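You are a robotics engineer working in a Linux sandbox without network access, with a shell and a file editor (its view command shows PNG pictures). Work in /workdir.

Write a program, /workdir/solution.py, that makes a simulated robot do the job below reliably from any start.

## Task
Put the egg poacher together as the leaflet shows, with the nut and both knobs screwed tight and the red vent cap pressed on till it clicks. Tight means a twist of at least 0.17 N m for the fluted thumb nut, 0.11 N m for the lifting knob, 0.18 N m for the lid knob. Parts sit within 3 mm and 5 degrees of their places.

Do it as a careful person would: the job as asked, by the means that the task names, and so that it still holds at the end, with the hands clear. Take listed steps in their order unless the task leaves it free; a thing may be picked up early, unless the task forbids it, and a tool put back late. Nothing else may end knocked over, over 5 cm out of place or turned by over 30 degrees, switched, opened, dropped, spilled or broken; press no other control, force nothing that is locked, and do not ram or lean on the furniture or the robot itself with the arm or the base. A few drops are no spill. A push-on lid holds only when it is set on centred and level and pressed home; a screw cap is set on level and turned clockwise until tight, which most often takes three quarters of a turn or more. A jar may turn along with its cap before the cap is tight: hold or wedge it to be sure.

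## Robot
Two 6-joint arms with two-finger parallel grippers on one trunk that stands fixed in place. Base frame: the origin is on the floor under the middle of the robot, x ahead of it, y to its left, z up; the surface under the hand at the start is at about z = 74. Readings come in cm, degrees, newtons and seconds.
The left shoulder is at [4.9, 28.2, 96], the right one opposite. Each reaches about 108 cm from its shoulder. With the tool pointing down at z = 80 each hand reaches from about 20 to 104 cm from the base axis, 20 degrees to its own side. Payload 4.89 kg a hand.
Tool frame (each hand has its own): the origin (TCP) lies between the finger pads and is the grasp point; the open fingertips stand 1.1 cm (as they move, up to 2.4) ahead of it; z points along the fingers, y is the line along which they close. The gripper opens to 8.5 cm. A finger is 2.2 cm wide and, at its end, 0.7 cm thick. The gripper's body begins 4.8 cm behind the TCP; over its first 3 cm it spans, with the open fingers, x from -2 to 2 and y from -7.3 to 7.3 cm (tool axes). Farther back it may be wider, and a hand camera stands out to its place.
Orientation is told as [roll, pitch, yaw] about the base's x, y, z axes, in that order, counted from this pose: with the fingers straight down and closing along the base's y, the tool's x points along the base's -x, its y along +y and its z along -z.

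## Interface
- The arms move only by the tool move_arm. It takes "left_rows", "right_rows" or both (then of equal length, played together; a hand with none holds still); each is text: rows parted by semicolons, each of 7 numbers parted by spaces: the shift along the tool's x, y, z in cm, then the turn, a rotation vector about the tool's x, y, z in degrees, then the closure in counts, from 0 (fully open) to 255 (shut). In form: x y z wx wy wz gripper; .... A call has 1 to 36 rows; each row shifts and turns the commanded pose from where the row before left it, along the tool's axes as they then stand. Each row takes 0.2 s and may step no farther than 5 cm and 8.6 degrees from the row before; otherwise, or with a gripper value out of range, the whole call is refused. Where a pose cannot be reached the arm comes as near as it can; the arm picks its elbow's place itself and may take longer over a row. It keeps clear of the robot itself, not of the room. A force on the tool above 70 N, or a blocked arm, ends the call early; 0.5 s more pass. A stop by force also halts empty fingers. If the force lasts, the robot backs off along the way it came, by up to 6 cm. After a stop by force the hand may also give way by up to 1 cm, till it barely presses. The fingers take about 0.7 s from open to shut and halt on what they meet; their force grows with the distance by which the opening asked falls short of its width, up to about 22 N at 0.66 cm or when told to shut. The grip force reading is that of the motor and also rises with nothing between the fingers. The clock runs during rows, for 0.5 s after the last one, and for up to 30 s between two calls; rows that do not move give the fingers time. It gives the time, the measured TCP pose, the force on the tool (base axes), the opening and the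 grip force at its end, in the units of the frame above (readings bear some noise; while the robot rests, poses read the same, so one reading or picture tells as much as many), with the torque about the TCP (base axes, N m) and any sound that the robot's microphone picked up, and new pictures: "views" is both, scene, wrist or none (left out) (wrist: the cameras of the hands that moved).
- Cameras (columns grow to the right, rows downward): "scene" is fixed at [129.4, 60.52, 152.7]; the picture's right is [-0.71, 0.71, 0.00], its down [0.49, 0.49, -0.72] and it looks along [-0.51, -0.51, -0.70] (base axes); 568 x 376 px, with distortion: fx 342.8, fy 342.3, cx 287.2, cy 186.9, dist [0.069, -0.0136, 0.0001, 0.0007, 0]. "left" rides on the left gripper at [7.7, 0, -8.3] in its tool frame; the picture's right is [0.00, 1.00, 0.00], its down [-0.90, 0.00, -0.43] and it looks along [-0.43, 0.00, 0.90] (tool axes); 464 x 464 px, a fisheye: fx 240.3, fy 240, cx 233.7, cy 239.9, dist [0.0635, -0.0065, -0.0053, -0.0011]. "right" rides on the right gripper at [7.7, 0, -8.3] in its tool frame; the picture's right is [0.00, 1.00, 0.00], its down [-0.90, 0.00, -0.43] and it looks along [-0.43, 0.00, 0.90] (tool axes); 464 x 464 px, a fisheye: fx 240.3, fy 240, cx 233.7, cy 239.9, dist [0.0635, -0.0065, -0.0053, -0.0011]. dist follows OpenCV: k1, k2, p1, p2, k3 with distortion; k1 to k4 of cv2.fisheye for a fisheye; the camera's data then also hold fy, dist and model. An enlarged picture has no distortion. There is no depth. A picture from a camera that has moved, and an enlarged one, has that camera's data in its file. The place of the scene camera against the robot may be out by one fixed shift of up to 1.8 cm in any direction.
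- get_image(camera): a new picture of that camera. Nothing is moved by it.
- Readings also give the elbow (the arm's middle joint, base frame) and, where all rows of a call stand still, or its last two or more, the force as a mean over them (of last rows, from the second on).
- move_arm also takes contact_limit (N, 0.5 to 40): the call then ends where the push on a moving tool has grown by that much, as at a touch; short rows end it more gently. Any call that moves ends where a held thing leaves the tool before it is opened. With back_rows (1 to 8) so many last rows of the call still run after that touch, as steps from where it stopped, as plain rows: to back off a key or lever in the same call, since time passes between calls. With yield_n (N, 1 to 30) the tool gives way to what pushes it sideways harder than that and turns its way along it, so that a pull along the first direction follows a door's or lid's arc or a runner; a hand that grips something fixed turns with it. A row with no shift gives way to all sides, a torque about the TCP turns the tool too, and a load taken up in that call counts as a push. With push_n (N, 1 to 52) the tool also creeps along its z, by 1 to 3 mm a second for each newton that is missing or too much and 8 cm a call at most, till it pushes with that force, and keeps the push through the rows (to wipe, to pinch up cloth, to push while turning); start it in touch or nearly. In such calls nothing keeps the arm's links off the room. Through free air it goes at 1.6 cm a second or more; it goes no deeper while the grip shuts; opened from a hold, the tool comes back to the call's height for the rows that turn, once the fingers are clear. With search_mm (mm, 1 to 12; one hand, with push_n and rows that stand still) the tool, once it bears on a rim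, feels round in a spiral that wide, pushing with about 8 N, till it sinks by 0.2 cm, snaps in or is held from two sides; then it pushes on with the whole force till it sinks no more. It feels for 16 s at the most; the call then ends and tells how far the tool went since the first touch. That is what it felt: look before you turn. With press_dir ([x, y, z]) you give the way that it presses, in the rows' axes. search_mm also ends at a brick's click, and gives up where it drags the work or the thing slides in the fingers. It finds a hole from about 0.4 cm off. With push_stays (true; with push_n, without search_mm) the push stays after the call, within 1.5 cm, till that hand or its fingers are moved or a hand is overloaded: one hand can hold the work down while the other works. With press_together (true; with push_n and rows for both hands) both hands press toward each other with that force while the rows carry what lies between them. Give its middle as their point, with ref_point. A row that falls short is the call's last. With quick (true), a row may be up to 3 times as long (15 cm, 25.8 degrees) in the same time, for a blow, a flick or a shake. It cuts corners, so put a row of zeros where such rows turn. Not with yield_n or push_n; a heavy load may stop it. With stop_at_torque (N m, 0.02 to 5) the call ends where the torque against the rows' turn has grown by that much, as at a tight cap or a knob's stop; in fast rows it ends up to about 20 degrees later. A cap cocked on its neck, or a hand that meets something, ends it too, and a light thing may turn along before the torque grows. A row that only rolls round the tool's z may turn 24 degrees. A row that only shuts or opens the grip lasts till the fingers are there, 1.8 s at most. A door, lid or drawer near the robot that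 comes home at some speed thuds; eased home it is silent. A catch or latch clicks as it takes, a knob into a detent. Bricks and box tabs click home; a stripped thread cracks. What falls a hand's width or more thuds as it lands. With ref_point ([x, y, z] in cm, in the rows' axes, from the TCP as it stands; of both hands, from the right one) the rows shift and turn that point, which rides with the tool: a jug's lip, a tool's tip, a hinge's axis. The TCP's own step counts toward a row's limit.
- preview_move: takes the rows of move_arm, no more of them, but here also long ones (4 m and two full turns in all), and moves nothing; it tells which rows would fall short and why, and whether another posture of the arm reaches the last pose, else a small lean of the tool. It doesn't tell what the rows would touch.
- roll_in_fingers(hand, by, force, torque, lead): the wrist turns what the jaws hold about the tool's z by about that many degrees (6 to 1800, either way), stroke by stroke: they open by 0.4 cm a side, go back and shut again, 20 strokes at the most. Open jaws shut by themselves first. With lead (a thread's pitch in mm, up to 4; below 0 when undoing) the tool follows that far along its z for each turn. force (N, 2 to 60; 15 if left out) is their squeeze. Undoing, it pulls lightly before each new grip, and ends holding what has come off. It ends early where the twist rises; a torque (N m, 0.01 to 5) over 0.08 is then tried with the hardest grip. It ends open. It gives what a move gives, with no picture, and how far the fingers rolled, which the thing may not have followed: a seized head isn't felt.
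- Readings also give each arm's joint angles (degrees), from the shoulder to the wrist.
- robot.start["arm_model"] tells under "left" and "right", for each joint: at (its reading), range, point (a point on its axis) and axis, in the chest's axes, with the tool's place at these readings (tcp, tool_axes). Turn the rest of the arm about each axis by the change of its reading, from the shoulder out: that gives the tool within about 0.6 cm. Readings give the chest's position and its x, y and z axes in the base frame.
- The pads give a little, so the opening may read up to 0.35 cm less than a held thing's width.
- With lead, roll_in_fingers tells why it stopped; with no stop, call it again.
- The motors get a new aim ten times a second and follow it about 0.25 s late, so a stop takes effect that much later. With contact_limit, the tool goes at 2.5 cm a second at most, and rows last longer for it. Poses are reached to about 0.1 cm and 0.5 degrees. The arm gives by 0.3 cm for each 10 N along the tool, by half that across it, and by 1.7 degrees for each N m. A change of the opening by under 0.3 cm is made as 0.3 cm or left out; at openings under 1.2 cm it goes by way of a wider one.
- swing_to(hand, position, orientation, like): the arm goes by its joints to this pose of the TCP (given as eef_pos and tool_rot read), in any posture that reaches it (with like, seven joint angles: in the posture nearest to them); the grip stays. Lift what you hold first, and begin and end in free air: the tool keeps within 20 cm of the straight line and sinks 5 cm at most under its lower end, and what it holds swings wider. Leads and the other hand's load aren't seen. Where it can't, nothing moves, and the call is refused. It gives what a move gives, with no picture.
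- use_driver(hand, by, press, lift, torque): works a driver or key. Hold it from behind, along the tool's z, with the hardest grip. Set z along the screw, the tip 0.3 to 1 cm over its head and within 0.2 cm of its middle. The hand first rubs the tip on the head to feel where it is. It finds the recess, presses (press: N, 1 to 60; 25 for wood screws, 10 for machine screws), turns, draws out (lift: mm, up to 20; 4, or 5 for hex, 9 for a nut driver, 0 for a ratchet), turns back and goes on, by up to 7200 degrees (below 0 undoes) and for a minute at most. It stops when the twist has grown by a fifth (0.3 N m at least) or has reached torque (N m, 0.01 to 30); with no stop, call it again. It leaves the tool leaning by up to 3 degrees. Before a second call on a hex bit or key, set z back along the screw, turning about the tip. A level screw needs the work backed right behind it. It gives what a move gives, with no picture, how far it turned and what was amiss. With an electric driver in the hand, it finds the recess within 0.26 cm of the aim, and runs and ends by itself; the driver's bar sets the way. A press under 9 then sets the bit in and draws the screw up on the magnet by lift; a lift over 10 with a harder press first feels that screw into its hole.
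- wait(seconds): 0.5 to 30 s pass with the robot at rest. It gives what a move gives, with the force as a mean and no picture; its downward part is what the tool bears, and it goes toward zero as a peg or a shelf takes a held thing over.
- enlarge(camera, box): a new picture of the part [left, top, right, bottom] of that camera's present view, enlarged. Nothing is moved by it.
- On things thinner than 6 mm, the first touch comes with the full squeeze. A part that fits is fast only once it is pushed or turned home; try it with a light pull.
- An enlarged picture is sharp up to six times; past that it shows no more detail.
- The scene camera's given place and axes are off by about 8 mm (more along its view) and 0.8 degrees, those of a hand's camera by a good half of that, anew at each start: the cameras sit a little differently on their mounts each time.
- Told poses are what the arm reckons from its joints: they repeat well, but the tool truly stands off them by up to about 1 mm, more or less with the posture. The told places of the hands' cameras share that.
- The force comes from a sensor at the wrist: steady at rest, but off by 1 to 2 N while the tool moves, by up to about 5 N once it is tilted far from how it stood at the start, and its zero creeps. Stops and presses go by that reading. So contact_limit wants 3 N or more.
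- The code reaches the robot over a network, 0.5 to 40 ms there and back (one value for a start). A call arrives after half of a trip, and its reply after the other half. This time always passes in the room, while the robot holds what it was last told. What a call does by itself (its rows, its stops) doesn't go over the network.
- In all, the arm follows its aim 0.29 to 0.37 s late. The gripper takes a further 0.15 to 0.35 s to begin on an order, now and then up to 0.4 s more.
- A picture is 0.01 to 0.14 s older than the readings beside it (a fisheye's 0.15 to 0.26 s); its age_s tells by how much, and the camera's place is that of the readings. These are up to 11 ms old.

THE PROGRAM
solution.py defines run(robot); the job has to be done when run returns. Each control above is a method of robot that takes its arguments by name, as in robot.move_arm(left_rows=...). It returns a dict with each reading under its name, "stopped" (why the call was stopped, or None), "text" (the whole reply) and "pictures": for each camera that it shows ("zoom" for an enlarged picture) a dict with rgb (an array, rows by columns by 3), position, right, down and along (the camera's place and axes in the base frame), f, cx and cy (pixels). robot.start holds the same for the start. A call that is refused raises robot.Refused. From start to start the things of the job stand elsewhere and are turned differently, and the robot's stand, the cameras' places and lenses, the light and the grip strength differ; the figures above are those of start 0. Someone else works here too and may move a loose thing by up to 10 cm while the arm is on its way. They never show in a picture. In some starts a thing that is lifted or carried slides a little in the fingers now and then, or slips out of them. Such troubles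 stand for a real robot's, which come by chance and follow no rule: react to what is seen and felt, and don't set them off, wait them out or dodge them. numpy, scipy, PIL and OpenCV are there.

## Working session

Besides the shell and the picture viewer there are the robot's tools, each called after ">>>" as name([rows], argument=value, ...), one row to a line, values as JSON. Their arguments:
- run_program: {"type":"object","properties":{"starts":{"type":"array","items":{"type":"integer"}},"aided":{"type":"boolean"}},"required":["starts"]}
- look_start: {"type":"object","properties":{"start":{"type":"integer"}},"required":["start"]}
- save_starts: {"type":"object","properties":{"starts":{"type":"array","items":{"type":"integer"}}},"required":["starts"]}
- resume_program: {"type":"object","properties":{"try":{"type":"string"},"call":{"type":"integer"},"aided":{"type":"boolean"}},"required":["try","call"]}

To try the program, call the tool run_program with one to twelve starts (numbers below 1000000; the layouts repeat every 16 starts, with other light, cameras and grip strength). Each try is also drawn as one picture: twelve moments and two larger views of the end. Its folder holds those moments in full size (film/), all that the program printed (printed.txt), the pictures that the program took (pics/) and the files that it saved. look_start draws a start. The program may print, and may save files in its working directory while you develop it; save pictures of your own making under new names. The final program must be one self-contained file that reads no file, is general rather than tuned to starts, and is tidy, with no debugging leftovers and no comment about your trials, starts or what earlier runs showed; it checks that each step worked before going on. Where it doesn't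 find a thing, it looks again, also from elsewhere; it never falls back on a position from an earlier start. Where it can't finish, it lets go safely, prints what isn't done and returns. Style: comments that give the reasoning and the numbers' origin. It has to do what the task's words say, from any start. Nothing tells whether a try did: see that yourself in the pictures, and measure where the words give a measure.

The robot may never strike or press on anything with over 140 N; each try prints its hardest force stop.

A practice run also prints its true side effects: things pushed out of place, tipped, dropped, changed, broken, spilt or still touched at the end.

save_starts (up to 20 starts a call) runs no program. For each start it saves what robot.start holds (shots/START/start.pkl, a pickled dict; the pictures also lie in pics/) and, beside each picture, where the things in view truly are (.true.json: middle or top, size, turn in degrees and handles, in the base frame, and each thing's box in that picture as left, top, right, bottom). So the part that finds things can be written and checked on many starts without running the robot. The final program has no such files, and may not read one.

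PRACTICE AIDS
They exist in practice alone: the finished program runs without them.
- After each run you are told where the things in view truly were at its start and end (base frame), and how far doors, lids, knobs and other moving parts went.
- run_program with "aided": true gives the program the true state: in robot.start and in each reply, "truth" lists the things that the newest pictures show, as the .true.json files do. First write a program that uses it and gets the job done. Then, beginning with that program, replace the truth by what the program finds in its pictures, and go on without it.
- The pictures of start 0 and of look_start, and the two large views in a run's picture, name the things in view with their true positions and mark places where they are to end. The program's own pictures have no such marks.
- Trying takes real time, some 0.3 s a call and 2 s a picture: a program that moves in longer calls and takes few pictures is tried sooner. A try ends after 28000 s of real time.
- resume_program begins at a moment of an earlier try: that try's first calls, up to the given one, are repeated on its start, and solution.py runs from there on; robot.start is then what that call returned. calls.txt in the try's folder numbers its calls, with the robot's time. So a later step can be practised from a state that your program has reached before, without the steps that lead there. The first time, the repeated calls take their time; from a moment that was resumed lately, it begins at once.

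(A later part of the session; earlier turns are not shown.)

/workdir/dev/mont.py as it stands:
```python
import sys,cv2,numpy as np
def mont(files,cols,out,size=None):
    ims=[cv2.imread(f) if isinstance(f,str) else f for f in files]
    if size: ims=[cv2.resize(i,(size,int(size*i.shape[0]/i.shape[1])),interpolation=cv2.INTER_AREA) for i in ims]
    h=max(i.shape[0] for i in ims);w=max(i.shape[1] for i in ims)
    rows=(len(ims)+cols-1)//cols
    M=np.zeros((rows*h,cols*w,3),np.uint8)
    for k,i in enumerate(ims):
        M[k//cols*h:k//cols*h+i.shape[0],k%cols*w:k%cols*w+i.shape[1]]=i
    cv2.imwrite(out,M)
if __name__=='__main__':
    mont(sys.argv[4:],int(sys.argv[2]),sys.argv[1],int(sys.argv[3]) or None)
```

```bash
cd /workdir; cat src/50_plan.py
```

```text
# ----------------------------------------------------------------------------
# Planning: which hand takes a part with which grip, and by which way it goes
# ----------------------------------------------------------------------------

LEAST_ROOM = 0.12        # a grip may come this near to other things
TIP_ROOM = 0.08          # its fingertips this near to the table
WAY_ROOM = 1.5           # and an arm on its way this near
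CRUISE = 7.5             # the hand crosses the table above any part that may have been moved there
BACK_OFF = 5.0           # the hand looks, and comes in, from this far behind a grip

SWEEP_GAP = 1.0          # the handle comes down this far from a part that it is to push

# goal is the pose in which the move leaves the part; draw is a shift along the table before it is lifted.
Move = namedtuple("Move", "cost hand grip goal draw", defaults=[None])
# A part is wanted in one of poses, held by one of grips; it comes there straight
# from the matching one of entries. With spins the wrist then has to screw it.
Goal = namedtuple("Goal", "poses entries grips spins costs", defaults=[False, 0.0])


def place_balls(poses, balls):
    return np.einsum("mij,kj->mki", poses[:, :3, :3], balls[:, :3]) + poses[:, None, :3, 3]


def tips_height(tools, widths):
    """The height of the lowest corner of the fingertips, shut on these widths."""
    tips = np.array([(1.1, width / 2 + 0.7, tip_ahead(width)) for width in widths])
    return tools[:, 2, 3] + tools[:, 2, 2] * tips[:, 2] - (abs(tools[:, 2, :2]) * tips[:, :2]).sum(1)


class Planner:
    """Knows the table's height, the parts and the hands."""

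    def __init__(self, hands, table):
        self.hands, self.table = hands, table
        self.parts = []
        self.bare = None             # a polygon that is known to be table top
        self.blocked = []            # outlines on it where something unknown was felt
        self.random = np.random.default_rng(0)

    def the(self, kind):
        return next(part for part in self.parts if part.kind is kind)

    def supposing(self, parts):
        """A planner for a table with these parts on it."""
        other = copy.copy(self)
        other.parts = parts
        return other

    def room(self, points, radii, skip=()):
        """For each row of balls, the least room to the parts."""
        least = np.full(len(points), 9.0)
        radii = np.broadcast_to(radii, points.shape[:2])
        for part in self.parts:
            if part not in skip:
                far = np.linalg.norm(points - part.middle, axis=2) - radii
                rows, cols = np.nonzero(far < 1.5 * part.kind.shape.radius + 3)
                np.minimum.at(least, rows, part.distance(points[rows, cols]) - radii[rows, cols])
        return least

    def arm_room(self, hand, q, opening, skip=(), load=None):
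        """The least room of arm, gripper and load (balls in the tool's frame)."""
        poses, gripper = hand.arm.poses(q), hand_balls(round(opening, 1))
        links, radii = hand.arm.balls(q)
        balls = gripper if load is None else np.vstack([gripper, load])
        points, radii = np.concatenate([links, place_balls(poses, balls)], 1), np.r_[radii, balls[:, 3]]
        least = self.room(points, radii, skip)
        # Grips bring the pads close to the table on purpose; the rest keeps off it.
        height = points[..., 2] - radii - self.table
        height[:, links.shape[1]:links.shape[1] + PAD_BALLS + 20] += 1.0
        return np.minimum(least, height.min(1))

    def pose_costs(self, hand, poses, opening, skip=(), load=None):
        """Low where the hand has room and reach to spare; infinite where it can't be."""
        q, ok = hand.arm.solve(poses)
        costs = np.full(len(poses), np.inf)
        if ok.any():
            room = self.arm_room(hand, q[ok], opening, skip, load)
            elbow, roll = np.degrees(q[ok, 2]), abs(np.degrees(q[ok, 5]))
            strain = np.maximum(25 - elbow, 0) / 15 + np.maximum(roll - 140, 0) / 25 + roll / 400
            costs[ok] = np.where(room < LEAST_ROOM, np.inf, 2 * np.maximum(1.2 - room, 0) ** 2 + strain)
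        return costs

    def column_costs(self, hand, part, grips, tools, backs):
        """The cost of gripping or releasing at tools, coming from backs."""
        costs = np.zeros(len(grips))
        for opening in {g.opening for g in grips}:
            rows = np.array([g.opening == opening for g in grips])
            for share in (0.0, 1.0, 0.5):
                rows &= np.isfinite(costs)
                poses = tools[rows] + share * (backs[rows] - tools[rows])
                costs[rows] = np.maximum(costs[rows], self.pose_costs(hand, poses, opening, [part]))
        return costs

    def table_costs(self, hand, part, poses, grips):
        """The cost of each grip on the part as it lies at poses."""
        holds = np.array([g.hold for g in grips])
        poses = np.broadcast_to(poses, holds.shape)
        tools = poses @ holds
        backs = tools @ shift(z=-BACK_OFF)
        costs = self.column_costs(hand, part, grips, tools, backs)
        # The corners of the shut fingertips must clear the table,
        costs[tips_height(tools, [g.width for g in grips]) < self.table + TIP_ROOM] = np.inf
        # the camera and the gripper's body the part itself,
        rows, bulk = np.isfinite(costs), hand_balls(FULL_OPENING)[-4:]
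        own = distance_to(part.kind.body, np.eye(4), place_balls(holds[rows], bulk)) - bulk[:, 3]
        costs[rows] += np.where(own.min(1, initial=9) < 0.3, np.inf, 0)
        # and the part, as it is lifted, the things around it, unless it lies against them already.
        for share in (0.0, 0.3, 0.65, 1.0):
            rows = np.isfinite(costs)
            lifted = poses[rows] + share * (backs[rows] - tools[rows])
            room = self.room(place_balls(lifted, part.kind.balls), part.kind.balls[:, 3], [part])
            if not share:
                least = np.full(len(grips), np.nan)
                least[rows] = np.minimum(room - 0.3, 0)
            else:
                costs[rows] += np.where(room < least[rows], np.inf, 0.3 * np.maximum(0.8 - room, 0))
        # After a miss, a grip of another kind is tried.
        for missed_by, tool in part.misses:
            alike = (abs(tools - tool)[:, :3] < [0.4, 0.4, 0.4, 1.5]).all((1, 2))
            costs += 1.5 * (missed_by is hand) * alike
        return costs + [g.cost for g in grips]

    def goal_costs(self, hand, part, grip, goal):
        """The cost of putting the part into each of the goal's poses."""
        tools = goal.poses @ grip.hold
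        costs = goal.costs + self.column_costs(hand, part, [grip] * len(tools), tools, goal.entries @ grip.hold)
        if goal.spins:       # the wrist will turn clockwise from here, by strokes
            for angle in (40, 80, 120):
                rows = np.isfinite(costs)
                costs[rows] += 0.2 * self.pose_costs(hand, tools[rows] @ turn(z=angle), grip.opening, [part])
        return costs

    def direct(self, part, pose, goal, hands=None):
        """The best way to take the part from pose straight to its place, or None."""
        best, grips = Move(np.inf, None, None, None), goal.grips
        for hand in hands or self.hands:
            costs = self.table_costs(hand, part, pose, grips)
            for k in np.argsort(costs):
                if costs[k] + np.min(goal.costs) >= best.cost:
                    break
                after = self.goal_costs(hand, part, grips[k], goal)
                if costs[k] + after.min() < best.cost:
                    best = Move(costs[k] + after.min(), hand, grips[k], goal.poses[after.argmin()])
        return best if best.hand else None

    def ease(self, part):
        """The cost of the best grip on a part where it lies."""
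        return min(self.table_costs(hand, part, part.pose, part.kind.grips).min() for hand in self.hands)

    def free_places(self, part, pose):
        """Spots for the part on known table top; for each the poses in twelve turns, and their room."""
        low, cell = self.bare.min(0) - 12, 0.5

        def cells(points):
            return np.rint((points[..., :2] - low) / cell).astype(np.int32)

        ground = np.zeros(cells(self.bare.max(0) + 12)[::-1], np.uint8)
        cv2.fillConvexPoly(ground, cells(self.bare), 1)
        inside = cv2.distanceTransform(ground, cv2.DIST_L2, 5) * cell
        ground[:] = 1
        taken = [apply(other.pose, other.kind.shape.corners) for other in self.parts if other is not part]
        # The handle will stand out over the table and shut in what lies below it.
        taken.append(apply(self.the(PAN).pose @ HANDLE_SEAT, block(-2, 19, -4, 4, 0, 0)))
        for corners in self.blocked + taken:
            cv2.fillConvexPoly(ground, cv2.convexHull(cells(corners)), 0)
        apart = cv2.distanceTransform(ground, cv2.DIST_L2, 5) * cell
        spots = np.argwhere(inside[::6, ::6] > 2)[:, ::-1] * 6 * cell + low
        centred = shift(*-part.kind.shape.middle[:2])
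        turns = np.array([level(0, 0, 0, yaw_of(pose) + a) @ centred for a in range(0, 360, 30)])
        balls = part.kind.balls
        col, row = np.moveaxis(cells(place_balls(turns, balls)[None, ..., :2] + spots[:, None, None]), -1, 0)
        rooms = np.where(inside[row, col].min(2) > 0, (apart[row, col] - balls[:, 3]).min(2), 0)
        return [(spot, shift(*spot, self.table) @ turns, room) for spot, room in zip(spots, rooms) if room.max() > 1.5]

    def set_downs(self, part, pose, places):
        """For each place in turn, the ways to move the part there from pose, the best first."""
        takes = []
        for hand in self.hands:
            costs = self.table_costs(hand, part, pose, part.kind.grips)
            takes += [(costs[k], hand, part.kind.grips[k]) for k in np.argsort(costs)[:4] if np.isfinite(costs[k])]
        turned = np.minimum(np.arange(12), 12 - np.arange(12)) / 20
        for _, poses, rooms in places if takes else []:
            free, moves = rooms > 1.5, []
            for cost, hand, grip in takes:
                costs = cost + turned[free] + self.table_costs(hand, part, poses[free], [grip] * free.sum())
                costs += np.maximum(4 - rooms[free], 0) / 3
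                moves += [Move(c, hand, grip, p) for c, p in zip(costs, poses[free]) if c < np.inf]
            yield sorted(moves, key=lambda move: move.cost)

    def fitters(self, part, goal):
        """The hands that could put the part in its place at all."""
        grips = sorted(goal.grips, key=lambda g: g.cost)
        return [hand for hand in self.hands if any(self.goal_costs(hand, part, g, goal).min() < np.inf for g in grips)]

    def detour(self, part, pose, goal, depth=2):
        """The first move of a way that sets the part down and takes it anew:
        from far off it is fetched with leaning fingers, or passed between hands."""
        hands = self.fitters(part, goal)
        here = apply(pose, part.kind.shape.middle)[:2]

        def dislike(place):
            spot, _, rooms = place
            stretch = {hand: math.dist(spot, hand.arm.shoulder[:2]) for hand in self.hands}
            # Upright fingers reach 90 cm from a shoulder; 80 leaves the elbow high.
            return (math.dist(spot, here) + 4 * max(min(stretch[hand] for hand in hands) - 80, 0)
                    + (len(hands) == 1) * max(max(stretch.values()) - 85, 0) + 5 * max(4 - rooms.max(), 0))

        if not hands:
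            return None
        found, halfway = [], []
        for moves in self.set_downs(part, pose, sorted(self.free_places(part, pose), key=dislike)[:60]):
            halfway += moves[:1]
            for move in moves[:5]:
                then = self.direct(part, move.goal, goal, hands)
                if then:
                    found.append(move._replace(cost=move.cost + then.cost))
                    break
            if len(found) >= 5:
                break
        if not found and depth > 1:
            for move in sorted(halfway, key=lambda move: move.cost)[:6]:
                then = self.detour(part, move.goal, goal, depth - 1)
                if then:
                    return move._replace(cost=move.cost + then.cost + 2)
        return min(found, key=lambda move: move.cost, default=None)

    def takes(self, part):
        """The grips that can be had on a fallen part, as moves without a goal; the best come first."""
        grips = list(part.kind.grips) * (tilt_of(part.pose) < 45)
        grips += fallen_grips(part.kind, part.pose) if part.kind.girth else []
        moves = [Move(cost, hand, grip, None) for hand in self.hands if grips
                 for cost, grip in zip(self.table_costs(hand, part, part.pose, grips), grips) if cost < np.inf]
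        return sorted(moves or self.draws(part, grips), key=lambda move: move.cost)

    def draws(self, part, grips):
        """The shortest moves that draw a part out from under something, such as the pan's bracket."""
        def within_reach(hand, pose, grips):
            tools = np.array([pose @ grip.hold for grip in grips]).reshape(-1, 4, 4)
            costs = self.column_costs(hand, part, grips, tools, tools @ shift(z=-BACK_OFF))
            return [grip for grip, cost in zip(grips, costs) if cost < np.inf]

        balls, moves = part.kind.balls, []
        first = {hand: within_reach(hand, part.pose, grips) for hand in self.hands}
        for length in (3, 6, 9):
            for heading, hand in itertools.product(range(0, 360, 30), self.hands):
                path = np.array([shift(*far * turn(z=heading)[:3, 0]) for far in np.linspace(0, length, 7)])
                room = self.room(place_balls(path @ part.pose, balls), balls[:, 3], [part])
                free = first[hand] if room.min() > min(room[0] - 0.1, 0.1) else []
                for step in path[2::2]:
                    free = within_reach(hand, step @ part.pose, free)
                costs = self.table_costs(hand, part, path[-1] @ part.pose, free) if free else []
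                moves += [Move(cost, hand, grip, None, path[-1]) for cost, grip in zip(costs, free) if cost < np.inf]
            if moves:
                break
        return moves

    def stand(self, part, takes):
        """The best way to set a part down near by with one of these grips, and as nearly
        upright as the hand can lean. What can't be stood up at once is laid with its
        top toward the robot, from where the next grip can do more."""
        places, around = self.free_places(part, part.pose), {}
        for hand in {move.hand for move in takes}:
            dislikes = [math.dist(spot, part.middle[:2]) / 20 + max(math.dist(spot, hand.arm.shoulder[:2]) - 78, 0) / 4
                        + max(4 - rooms.max(), 0) / 3 for spot, _, rooms in places]
            around[hand] = [(pose, dislikes[k] + max(3 - room, 0) / 3) for k in np.argsort(dislikes)[:30]
                            for pose, room in zip(*places[k][1:]) if room > 1.5]
        for tilt in (0, 10, 25, 45, 70, 90, 120, None):
            if tilt is None:     # as it lies
                turns = [(move, shift(*-part.pose[:3, 3]) @ part.pose) for move in takes]
            else:
                turns = [(move, turn(*(t * move.grip.hold[:3, 1]))) for move in takes for t in {tilt, -tilt}
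                         if abs(move.grip.hold[2, 1]) < 0.3]
            # The gripper's body meets the table when the fingers lean by 70 degrees.
            turns = [(move, part.kind.shape.resting(T, 0)) for move, T in turns
                     if tilt_of(T @ move.grip.hold) > 110 and around[move.hand]]
            unlike, found = {}, []
            for move, T in turns:
                tool = T @ move.grip.hold
                if tips_height(tool[None], [move.grip.width])[0] > TIP_ROOM:
                    unlike.setdefault((move.hand, *tool[2, :3].round(2)), (move, T))
            for move, T in list(unlike.values())[:16]:
                poses, costs = map(np.array, zip(*around[move.hand]))
                poses = poses @ T
                outward = (poses[:, :2, 2] * (poses[:, :2, 3] - move.hand.arm.shoulder[:2])).sum(1) / 80
                costs += move.cost + outward + self.table_costs(move.hand, part, poses, [move.grip] * len(poses))
                found += [move._replace(cost=costs.min(), goal=poses[costs.argmin()])] * bool(costs.min() < np.inf)
            if found:
                return min(found, key=lambda move: move.cost)
        raise Trouble(f"no way was found to move the {part.kind.name}")

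    def ease_alone(self, part, pose):
        """How easy a grip would be at pose with the other loose parts out of the way."""
        moved = Part(part.kind, pose)
        return self.supposing([moved] + [other for other in self.parts if not other.loose]).ease(moved)

    def sweeps(self, part):
        """The strokes with the handle that would push a part to where it is easier to grip, as a
        goal: they begin at its poses and end at its entries, and cost what the grip then would."""
        handle, ease = self.the(HANDLE), self.ease_alone(part, part.pose)
        # The handle pushes with a side, 3 cm from either end, or less surely with an end.
        faces = [(turn(z=90 * side) @ shift(-x, 1.3 * side), 0) for side in (1, -1) for x in (2.0, 13.5)]
        faces += [(shift(-16.7), 0.7), (turn(z=180) @ shift(1.1), 0.7)]
        strokes = []
        for heading, length in itertools.product(range(0, 360, 15), (6, 8.5, 11)):
            way = level(*part.pose[:3, 3], heading)
            path = np.array([shift(*(far * way[:3, 0])) for far in np.linspace(0, length, 7)])
            moved = shift(*(length - SWEEP_GAP) * way[:3, 0]) @ part.pose
            room = self.room(place_balls(path[2:] @ part.pose, part.kind.balls), part.kind.balls[:, 3], [part, handle])
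            if room.min() < 0.3 or cv2.pointPolygonTest(self.bare.astype(np.float32), moved[:2, 3], False) < 0:
                continue
            then = self.ease_alone(part, moved)
            for face, cost in faces if then < ease - 0.5 else []:
                poses = path @ way @ shift(-part.kind.shape.radius - SWEEP_GAP) @ face
                if self.room(place_balls(poses, HANDLE.balls), HANDLE.balls[:, 3], [part, handle]).min() > 0.3:
                    strokes.append((poses[0], poses[-1], then + cost))
        if strokes:
            starts, ends, costs = map(np.array, zip(*strokes))
            goal = Goal(starts, ends, [g for g in HANDLE.grips if abs(g.hold[2, 1]) < 0.01], costs=costs)
            if self.direct(handle, handle.pose, goal) or self.detour(handle, handle.pose, goal):
                return goal
        return None

    def lifted_posture(self, hand, pose, height):
        """The posture that far above pose, drawn in toward the shoulder as need be."""
        inward = np.r_[hand.arm.shoulder[:2] - pose[:2, 3], 0]
        poses = np.array([shift(*(inward * k / np.linalg.norm(inward) + height * UP)) @ pose for k in range(0, 16)])
        q, _ = hand.arm.solve(poses)
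        return q[np.argmax(q[:, 2] > math.radians(14))]

    def way(self, hand, start, goal, opening, skip=(), load=None):
        """Poses from start to goal. The arm goes by its joints, which keeps it
        within reach, and as low as the things on the table allow."""
        ends, _ = hand.arm.solve(np.array([start, goal]))
        other = next(other for other in self.hands if other is not hand)
        (theirs, radii), bulk = other.arm.balls(other.posture), hand_balls(FULL_OPENING)[-4:]
        theirs = np.vstack([theirs, apply(other.pose, bulk[:, :3]), other.pose[:3, 3]])
        radii = np.r_[radii, bulk[:, 3], 7]      # the last ball holds the open fingers

        def room(q):
            least = self.arm_room(hand, q, opening, skip, load)
            ours, our_radii = hand.arm.balls(q)
            ours = np.concatenate([ours, hand.arm.poses(q)[:, None, :3, 3]], 1)
            apart = np.linalg.norm(ours[:, :, None] - theirs, axis=3) - np.r_[our_radii, 10][:, None] - radii
            return np.minimum(least, apart.min((1, 2)))

        def through(vias):
            knots = np.array([ends[0], *vias, ends[1]])
            poses = hand.arm.poses(knots)
            steps = [math.ceil(max(gap(a, b)[0] / 1.2, np.degrees(abs(qb - qa)).max() / 4, 1))
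                     for a, b, qa, qb in zip(poses, poses[1:], knots, knots[1:])]
            return np.vstack([knots[:1]] + [np.linspace(a, b, n + 1)[1:] for a, b, n in zip(knots, knots[1:], steps)])

        def candidates():
            yield []
            for up, down in sorted(itertools.product((0, 3, 7, 12, 18, 26, 34), repeat=2), key=sum)[1:]:
                yield [self.lifted_posture(hand, start, up), self.lifted_posture(hand, goal, down)]
            for _ in range(250):
                vias = [self.lifted_posture(hand, shift(*self.random.normal(0, 7, 2)) @ pose,
                                            self.random.uniform(0, 30)) for pose in (start, goal)]
                for via in vias:
                    via[3:5] *= self.random.random()
                    via[5] = ends[0, 5] + (ends[1, 5] - ends[0, 5]) * self.random.random()
                yield vias

        def height(poses):
            balls = np.vstack([hand_balls(round(opening, 1))] + [load] * (load is not None))
            return (place_balls(poses, balls)[..., 2] - balls[:, 3]).min(1) - self.table

        at_ends, end_heights = room(ends) - 0.1, height(np.array([start, goal])) - 0.3
        for tried, vias in enumerate(candidates()):
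            q = through(vias)
            poses = hand.arm.poses(q)
            # Near a low or cramped end, what is asked for grows from what that end has.
            from_ends = [np.linalg.norm(poses[:, :3, 3] - pose[:3, 3], axis=1) for pose in (start, goal)]
            cruise = np.minimum(CRUISE, np.min([h + 0.4 * d for h, d in zip(end_heights, from_ends)], 0))
            if tried < 100 and (height(poses) < cruise).any():
                continue
            needed = np.min([a + 0.15 * np.maximum(d - 2, 0) for a, d in zip(at_ends, from_ends)], 0)
            needed = np.minimum(needed, WAY_ROOM)
            if (room(q[::4]) >= needed[::4]).all() and (room(q) >= needed).all():
                return poses
        return None
```

```bash
cd /workdir; cat src/60_work.py; ls runs/038_start73 runs/038_start73/film | head -100
```

```text
# ----------------------------------------------------------------------------
# Moving about, and finding out where things are
# ----------------------------------------------------------------------------

# TCP places (x, y to the hand's own side, height over the table) that together
# show all that the arms reach; the later ones are for a second look.
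LOOKOUTS = [(60, 12, 36), (84, 12, 32), (84, 42, 32), (58, 45, 34)]
MORE_LOOKOUTS = [(45, 30, 38), (72, 28, 33), (72, 0, 34), (72, 58, 33), (90, 28, 31), (42, 55, 36)]
LEAST_SCORE = 0.55       # a part in plain view scores over 0.7 by its colours
LEAST_SHARE = 0.42       # and shows edges along over half its outline; a wrong one seldom 0.4
FAINT = 0.2              # the score of the faintest patch that is worth a look, and of a mere guess

Finding = namedtuple("Finding", "merit part hand view")
Clue = namedtuple("Clue", "score middle span")
Hint = namedtuple("Hint", "merit pose view floor")


def shows(part, views, pose):
    """Whether the pictures show the part at this pose. A coloured one that
    stands free has edges all round, so more is asked of it."""
    least = 0.6 if part.kind in HUE_OF and not part.fallen else LEAST_SHARE
    return evidence(part.look.shape, views, pose)[1] > least


def all_round(kind, pose):
    """The corners of a pan whose bracket may lie anywhere around it."""
    return np.vstack([apply(pose @ turn(z=a), kind.shape.corners) for a in range(0, 360, 45)])


class Surveyor(Planner):
    def rest_pose(self, hand):
        """Out to its own side and high, where it hides nothing and leaves the other hand the table."""
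        return tool_pose((48, math.copysign(58, hand.arm.shoulder[1]), self.table + 38), 0)

    def load_of(self, hand):
        if not hand.part:
            return None
        balls = hand.part.kind.balls.copy()
        balls[:, :3] = apply(inv(hand.hold), balls[:, :3])
        return balls

    def check_hold(self, hand):
        """The fingers shut further if the part has left them."""
        part = hand.part
        if part and hand.opening < 0.6 * hand.grip.width:
            if part.base:
                part.part_from_base()
            part.pose = hand.held_pose
            part.pose = shift(*part.middle[:2], self.table) @ shift(*-part.kind.shape.middle[:2])
            part.lost, hand.part, hand.tare = True, None, None
            if flat_gap(part.pose, self.the(PAN).pose) < 20 and self.the(LID).loose:      # it may have struck the cups
                for other in self.parts:
                    other.checked &= other.kind is not CUP
            raise Trouble(f"the {part.kind.name} has slipped out of the fingers")

    def rest(self, hand):
        if gap(hand.pose, self.rest_pose(hand))[0] > 3:
            self.drive(hand, self.rest_pose(hand), hand.opening)

    def travel(self, hand, goal, opening=None):
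        """Brings a hand to goal by a free way; the other one makes room first."""
        for other in self.hands:
            if other is not hand:
                self.rest(other)
        self.drive(hand, goal, hand.opening if opening is None else opening)

    def drive(self, hand, goal, opening):
        way = self.way(hand, hand.pose, goal, max(opening, hand.opening), [hand.part], self.load_of(hand))
        if way is None:
            raise Trouble("there is no free way")
        if not hand.part:
            hand.set_closure(opening)
        hand.tare = None
        reply = hand.play(paced(way, 3.0 if hand.part else 4.0), still=2)
        self.check_hold(hand)
        if reply["stopped"]:
            raise Trouble(f"the {hand.name} arm was stopped: {reply['stopped']}")

    def viewpoint(self, hand, point, yaw, lean, distance):
        """The tool's pose that has point in the middle of the picture."""
        pose = tool_pose((0, 0, 0), yaw, lean)
        camera = pose @ hand.camera
        return shift(*(point - distance * camera[:3, 2] - camera[:3, 3])) @ pose

    def heading_to(self, hand, point):
        return math.degrees(math.atan2(*(point - hand.arm.shoulder)[1::-1]))

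    def go_to_see(self, point, distance, heading=None, lean=0, part=None):
        """Brings a camera about that far from point, as nearly as it can with this heading
        (else its arm's) and lean, and so that nothing hides the part. Gives its hand."""
        options = []
        for hand in self.hands:
            first = self.heading_to(hand, point) if heading is None else heading
            angles = list(itertools.product(range(-150, 181, 30), (0, -12, 12, 24)))
            poses = np.array([self.viewpoint(hand, point, first + a, b, distance) for a, b in angles])
            costs = self.pose_costs(hand, poses, FULL_OPENING, [part])
            costs += [abs(a) / 150 + abs(b - lean) / 30 for a, b in angles]
            if part:
                sights = point + np.linspace(0.1, 0.7, 30)[:, None] * ((poses @ hand.camera)[:, None, :3, 3] - point)
                costs += np.maximum(1 - self.room(sights, 0, [part]), 0)
            options += [(cost + flat_gap(hand.pose, pose) / 100, hand, pose)
                        for cost, pose in zip(costs, poses) if np.isfinite(cost)]
        if not options:
            raise Trouble("no camera can be brought there")
        _, hand, pose = min(options, key=lambda option: option[0])
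        self.travel(hand, pose, FULL_OPENING)
        return hand

    def lookouts(self, places):
        """Visits these lookouts with each hand, as far as it can."""
        for hand in self.hands:
            for x, y, height in places:
                pose = tool_pose((x, math.copysign(y, hand.arm.shoulder[1]), self.table + height), 0)
                if np.isfinite(self.pose_costs(hand, pose[None], FULL_OPENING)[0]):
                    self.travel(hand, pose, FULL_OPENING)
                    yield hand

    def on_table(self, view, pose):
        """The pose moved along the line of sight till it stands on the table."""
        way = pose[:3, 3] - view.pose[:3, 3]
        return level(*(pose[:3, 3] + way * (self.table - pose[2, 3]) / way[2]), yaw_of(pose))

    def scan(self, hand, view, kinds, known):
        """Takes a close look at whatever resembles one of kinds and is not a known part."""
        hues, findings = HueMap(view, self.table), []
        for kind in kinds:
            for score, _, pose in hues.sightings(kind, COUNTS[kind] + 1):
                part = Part(kind, pose)
                sure = known + [finding.part for finding in findings if finding.merit > 0.6]
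                if score < LEAST_SCORE or any(other.covers(part.middle) for other in sure):
                    continue
                close = hand.close_up(all_round(kind, pose) if kind is PAN else apply(pose, kind.shape.corners), 1.5)
                pose, share = identify(kind, close, pose)
                if share > LEAST_SHARE:
                    findings.append(Finding(score * share, Part(kind, self.on_table(close, pose)), hand, close))
        return findings

    def survey(self):
        """Finds every part and the leaflet, and calibrates both hand cameras."""
        self.parts = [Part(UNSEEN, shift(z=self.table))]
        views, findings, chosen = [], [], []
        for places in (LOOKOUTS, MORE_LOOKOUTS):
            for hand in self.lookouts(places):
                views.append(hand.picture())
                findings += self.scan(hand, views[-1], COUNTS, [f.part for f in findings if f.merit > 0.6])
            chosen = []
            for finding in sorted(findings, key=lambda f: -f.merit):
                part = finding.part
                if (sum(c.part.kind is part.kind for c in chosen) < COUNTS[part.kind]
                        and not any(c.part.covers(part.middle) or part.covers(c.part.middle) for c in chosen)):
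                    chosen.append(finding)
            missing = [kind.name for kind, count in COUNTS.items() if sum(c.part.kind is kind for c in chosen) < count]
            if not missing:
                break
        else:
            raise Trouble(f"the {' and the '.join(missing)} could not be found")
        self.parts = [Part(LEAFLET, find_leaflet(views, self.table))] + [finding.part for finding in chosen]

        self.table = float(np.mean([self.calibrate(hand) for hand in self.hands[::-1]]))
        for view in views:
            hand = min(self.hands, key=lambda h: np.linalg.norm(view.told[:3, 3] - h.arm.shoulder))
            view.pose = view.told @ hand.mount
        self.the(LEAFLET).pose = find_leaflet(views, self.table)
        for _, part, hand, view in chosen:
            view.pose = view.told @ hand.mount
            part.pose, _ = identify(part.kind, view, level(*part.pose[:2, 3], self.table, yaw_of(part.pose)))
            part.pose, _ = locate(part.kind, [view], self.on_table(view, part.pose), 0.5)
        corners = np.vstack([apply(part.pose, part.kind.shape.corners)[:, :2]
                             for part in self.parts if part.kind is not LEAFLET])
        self.bare = corners[ConvexHull(corners).vertices]

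    def calibrate(self, hand):
        """Measures how the camera sits on its mount, by looking at one part
        from five sides. Gives the height of the part's foot: the table's."""
        orbit = [(-110, 0, 1.15), (-55, 20, 0.9), (0, -20, 1.1), (55, 15, 0.9), (110, 0, 1.15)]
        tours = []
        for part in self.parts:
            if part.kind in (PLATE, CUP, LID):
                heading, distance = self.heading_to(hand, part.middle), 20 + part.kind.shape.radius
                poses = np.array([self.viewpoint(hand, part.middle, heading + a, lean, distance * k)
                                  for a, lean, k in orbit])
                costs = self.pose_costs(hand, poses, FULL_OPENING)
                tours.append((np.minimum(costs, 3).sum() + 2 * (part.kind is LID), part, poses[np.isfinite(costs)]))
        for _, part, poses in sorted(tours, key=lambda tour: tour[0]):
            views = []
            for pose in poses:
                self.travel(hand, pose, FULL_OPENING)
                views.append(hand.close_up(apply(part.pose, part.kind.shape.corners), 2.0))
            if len(views) >= 3:
                mount, pose, share = fit_mount(part.kind.shape, views, part.pose)
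                if share > 0.7:
                    hand.mount = mount
                    return pose[2, 3]
        raise Trouble(f"the {hand.name} camera could not be calibrated")

    def screens(self, part, eye):
        """The solids of other parts that stand in front of this one, and the share of it that they leave in sight."""
        corners = apply(part.pose, part.look.shape.corners)
        probes, found = corners[::len(corners) // 150 + 1], []
        seen = np.ones(len(probes), bool)
        for other in self.parts:
            if other is not part and not other.astray and other.kind is not part.look.includes:
                back = inv(other.pose)
                for solid in other.kind.shape.solids:
                    hidden = solid.hides(apply(back, probes), apply(back, eye), 0.3)
                    found += [(solid, other.pose)] * bool(hidden.any())
                    seen &= ~hidden
        return found, seen.mean()

    def views_of(self, hand, part, margin, focus=None):
        """Close-ups of a part and of a spot on it; the parts in front of it become blinds."""
        if hand.part:
            hand.part.pose = hand.held_pose
        views = [hand.close_up(apply(part.pose, patch), margin) for patch in part.look.patches]
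        views += [] if focus is None else [hand.close_up(focus[None])]
        screens, _ = self.screens(part, views[0].pose[:3, 3])
        for view in views:
            view.blinds += screens
        return views

    def measure(self, hand, part, span=1.2, sweep=0.0, focus=None):
        """Corrects the pose of a part that stands where it was, or near by."""
        views = self.views_of(hand, part, span, focus)
        pose, _ = locate(part.look, views, part.pose, span, 0 if part.fallen else sweep, on_the_level(part.pose))
        if not shows(part, views, pose):
            part.lost = True
            raise Trouble(f"the {part.kind.name} is not where it was")
        part.move(pose)

    def searching(self, point):
        """Brings a camera over point from several sides, then over the whole table."""
        for distance, heading in ((32, None), (38, 80), (38, -80)):
            with suppress(Trouble):
                yield self.go_to_see(point, distance, heading)
        yield from self.lookouts(LOOKOUTS + MORE_LOOKOUTS)

    def room_for(self, part, poses):
        """How far a lost part would be from the known ones; below 0 it would sink into them."""
        known = self.supposing([other for other in self.parts if not other.astray])
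        return known.room(place_balls(poses, part.kind.balls), part.kind.balls[:, 3])

    def could_rest(self, part, pose):
        """Whether it would neither float nor sink. Bodies are told as solid, so a
        part in a hollow seems to sink by up to half its radius."""
        room, height = self.room_for(part, pose[None])[0], part.kind.shape.lowest(pose) - self.table
        stands = height < 0.8 and (part.kind.girth or tilt_of(pose) < 8)      # else it must lean on something
        return height > -0.5 and room > -0.5 * (1 + part.kind.shape.radius) and bool(stands or room < 0.8)

    def clues(self, view, part, last):
        """Where a lost part may lie: at patches of its hue that no other part explains, on the table or
        on what stands in front of it. A grey part makes no patch on others, so there it is guessed."""
        kind, pan, clues = part.kind, self.the(PAN), []
        known = [other for other in self.parts if not other.astray
                 and (kind not in HUE_OF or other.kind in (kind, LEAFLET))]
        for score, _, pose in HueMap(view, self.table, known).sightings(kind, 4, True):
            way = view.pose[:3, 3] - pose[:3, 3]
            poses = np.array([shift(*(way * height / way[2])) @ pose for height in np.arange(0, 15, 0.25)])
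            free = self.room_for(part, poses) > -0.4
            landings = [poses[0], *poses[1:][free[1:] & ~free[:-1]]]
            clues += [Clue(min(score, 0.6), apply(landing, kind.shape.middle), 2.5)
                      for landing in landings if score > FAINT]
        if kind not in HUE_OF and flat_gap(last, pan.pose) < 30:
            heights = (0.45, 4.0, 7.0) if self.the(LID).loose else (8.5,)       # its floor, the plate, its rim; the lid
            clues += [Clue(FAINT, pan.pose[:3, 3] + (z + kind.shape.middle[2]) * UP, 9.0) for z in heights]
        return clues + [Clue(FAINT, apply(last, kind.shape.middle), 8.0)] * (not kind.girth)

    def hint(self, hand, part, clue):
        """The pose near a clue that best matches one close-up."""
        kind = part.kind
        part.pose = shift(*clue.middle - kind.shape.middle)
        views = self.views_of(hand, part, clue.span + 2.5)
        floor = part.pose[2, 3] if part.pose[2, 3] < self.table + 1 else None
        start = guesses(kind, views, clue.middle, clue.span, floor)[0]
        pose, share = climb(kind, views, start, 2.0 * (floor is None))
        # A few edges fit anywhere, so a pose that is mostly hidden counts for less.
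        in_view = views[0].unhidden(apply(pose, kind.shape.corners)).mean()
        return Hint(clue.score + share * min(1, 1.5 * in_view), pose, views[0], floor)

    def examine(self, part, hint):
        """Looks from three sides, slanting enough to show a bore, to tell how a
        part lies. Gives whether it is there."""
        kind, views, part.pose = part.kind, [hint.view], hint.pose
        first = math.degrees(math.atan2(*(part.middle - hint.view.pose[:3, 3])[1::-1]))
        for heading in (first, first + 120, first - 120):
            hand = self.go_to_see(part.middle, 20 + kind.shape.radius, heading, 24 if kind.girth else 0, part)
            views += self.views_of(hand, part, 3.5)
        pose, _ = climb(kind, views, hint.pose, 3.0 * (hint.floor is None))
        views, middle = views[1:], apply(pose, kind.shape.middle)
        poses = [climb(kind, views, guess)[0] for guess in guesses(kind, views, middle, 2, hint.floor)]
        pose = max([pose] + poses, key=lambda pose: (self.could_rest(part, pose), evidence(kind.whole, views, pose)))
        part.fallen = tilt_of(pose) > 5 or pose[2, 3] > self.table + 0.4 or flat_gap(pose, self.the(PAN).pose) < 9
        if part.fallen:
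            part.pose, _ = locate(kind, views, pose, 0.3, 180, ANY_POSE)
        else:
            part.pose, _ = locate(kind, views, level(*pose[:2, 3], self.table, yaw_of(pose)), 0.3, 180)
        return self.could_rest(part, part.pose) and shows(part, views, part.pose)

    def find_again(self, part):
        """Looks for a loose part that was moved or has fallen. No spot is tried more than twice."""
        last, tried = part.pose, []
        for hand in self.searching(part.middle):
            view = hand.picture()
            clues = [clue for clue in self.clues(view, part, last) if view.inside(view.pixels(clue.middle), 40)
                     and sum(math.dist(clue.middle, other) < 2 for other in tried) < 2]
            tried += [clue.middle for clue in clues]
            for hint in sorted((self.hint(hand, part, clue) for clue in clues), key=lambda hint: -hint.merit)[:3]:
                with suppress(Trouble):      # a false hint may lie out of reach
                    if hint.merit > FAINT + LEAST_SHARE - 0.05 and self.examine(part, hint):
                        part.lost = False
                        return
            part.pose = last
        raise Trouble(f"the {part.kind.name} was not found again")

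    def find_pan_again(self):
        """Looks for the pan by its edges, since what is in it changes its colours."""
        pan = self.the(PAN)
        last = pan.pose
        for hand in self.searching(pan.middle):
            pose = search(pan.look.shape, [hand.picture()], [last @ turn(z=a) for a in range(-90, 91, 4)], 12, 0.5, 80)
            pan.move(locate(pan.look, [hand.close_up(all_round(pan.look, pose), 1.5)], pose, 1.5, 180)[0])
            pose, share = locate(pan.look, self.views_of(hand, pan, 1.0), pan.pose, 1.0, 10)
            if share > LEAST_SHARE + 0.1:
                pan.move(pose)
                for part in self.parts:
                    part.lost &= part.loose
                return
            pan.move(last)
        raise Trouble("the pan was not found again")

    def look_around(self, point):
        """Makes sure of the parts that may have been moved, by up to 10 cm, into the way of a hand at point."""
        for part in self.parts:
            if (part.loose or part.kind is PAN) and not part.lost and part.distance(point[None])[0] < 16:
                with suppress(Trouble):
                    self.measure(self.go_to_see(part.middle, 20 + part.kind.shape.radius, part=part), part, sweep=10)

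runs/038_start73:
calls.txt
film
film.png
log.txt
ov_077_seize0.jpg
ov_082_seize0.jpg
ov_101_examine0.jpg
ov_101_examine1.jpg
ov_101_examine2.jpg
ov_103_seize0.jpg
ov_110_look_around0.jpg
ov_113_look_around0.jpg
ov_113_look_around1.jpg
ov_128_examine0.jpg
ov_128_examine1.jpg
ov_128_examine2.jpg
ov_130_seize0.jpg
ov_138_look_around0.jpg
ov_141_look_around0.jpg
ov_141_look_around1.jpg
ov_156_examine0.jpg
ov_156_examine1.jpg
ov_156_examine2.jpg
ov_158_seize0.jpg
ov_165_look_around0.jpg
ov_168_look_around0.jpg
ov_168_look_around1.jpg
ov_184_examine0.jpg
ov_184_examine1.jpg
ov_184_examine2.jpg
ov_186_seize0.jpg
ov_193_look_around0.jpg
ov_196_look_around0.jpg
ov_196_look_around1.jpg
ov_210_examine0.jpg
ov_210_examine1.jpg
ov_210_examine2.jpg
ov_216_examine0.jpg
ov_216_examine1.jpg
ov_216_examine2.jpg
ov_222_examine0.jpg
ov_222_examine1.jpg
ov_222_examine2.jpg
ov_237_examine0.jpg
ov_237_examine1.jpg
ov_237_examine2.jpg
ov_243_examine0.jpg
ov_243_examine1.jpg
ov_243_examine2.jpg
ov_249_examine0.jpg
ov_249_examine1.jpg
ov_249_examine2.jpg
ov_265_examine0.jpg
ov_265_examine1.jpg
ov_265_examine2.jpg
ov_271_examine0.jpg
ov_271_examine1.jpg
ov_271_examine2.jpg
ov_285_examine0.jpg
ov_285_examine1.jpg
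ov_285_examine2.jpg
ov_291_examine0.jpg
ov_291_examine1.jpg
ov_291_examine2.jpg
ov_297_examine0.jpg
ov_297_examine1.jpg
ov_297_examine2.jpg
ov_311_examine0.jpg
ov_311_examine1.jpg
ov_311_examine2.jpg
ov_313_seize0.jpg
ov_327_examine0.jpg
ov_327_examine1.jpg
ov_327_examine2.jpg
ov_333_examine0.jpg
ov_333_examine1.jpg
ov_333_examine2.jpg
ov_339_examine0.jpg
ov_339_examine1.jpg
ov_339_examine2.jpg
ov_354_examine0.jpg
ov_354_examine1.jpg
ov_354_examine2.jpg
ov_360_examine0.jpg
ov_360_examine1.jpg
ov_360_examine2.jpg
ov_366_examine0.jpg
ov_366_examine1.jpg
ov_366_examine2.jpg
ov_382_examine0.jpg
ov_382_examine1.jpg
ov_382_examine2.jpg
ov_388_examine0.jpg
ov_388_examine1.jpg
ov_388_examine2.jpg
ov_394_examine0.jpg
ov_394_examine1.jpg
ov_394_examine2.jpg
ov_413_examine0.jpg
```

```bash
cd /workdir; python3 dev/mont.py pics/m.png 3 520 runs/038_start73/ov_101_examine*.jpg runs/038_start73/ov_103_seize0.jpg runs/038_start73/ov_156_examine0.jpg runs/038_start73/ov_158_seize0.jpg
```

```text
(no output)
```

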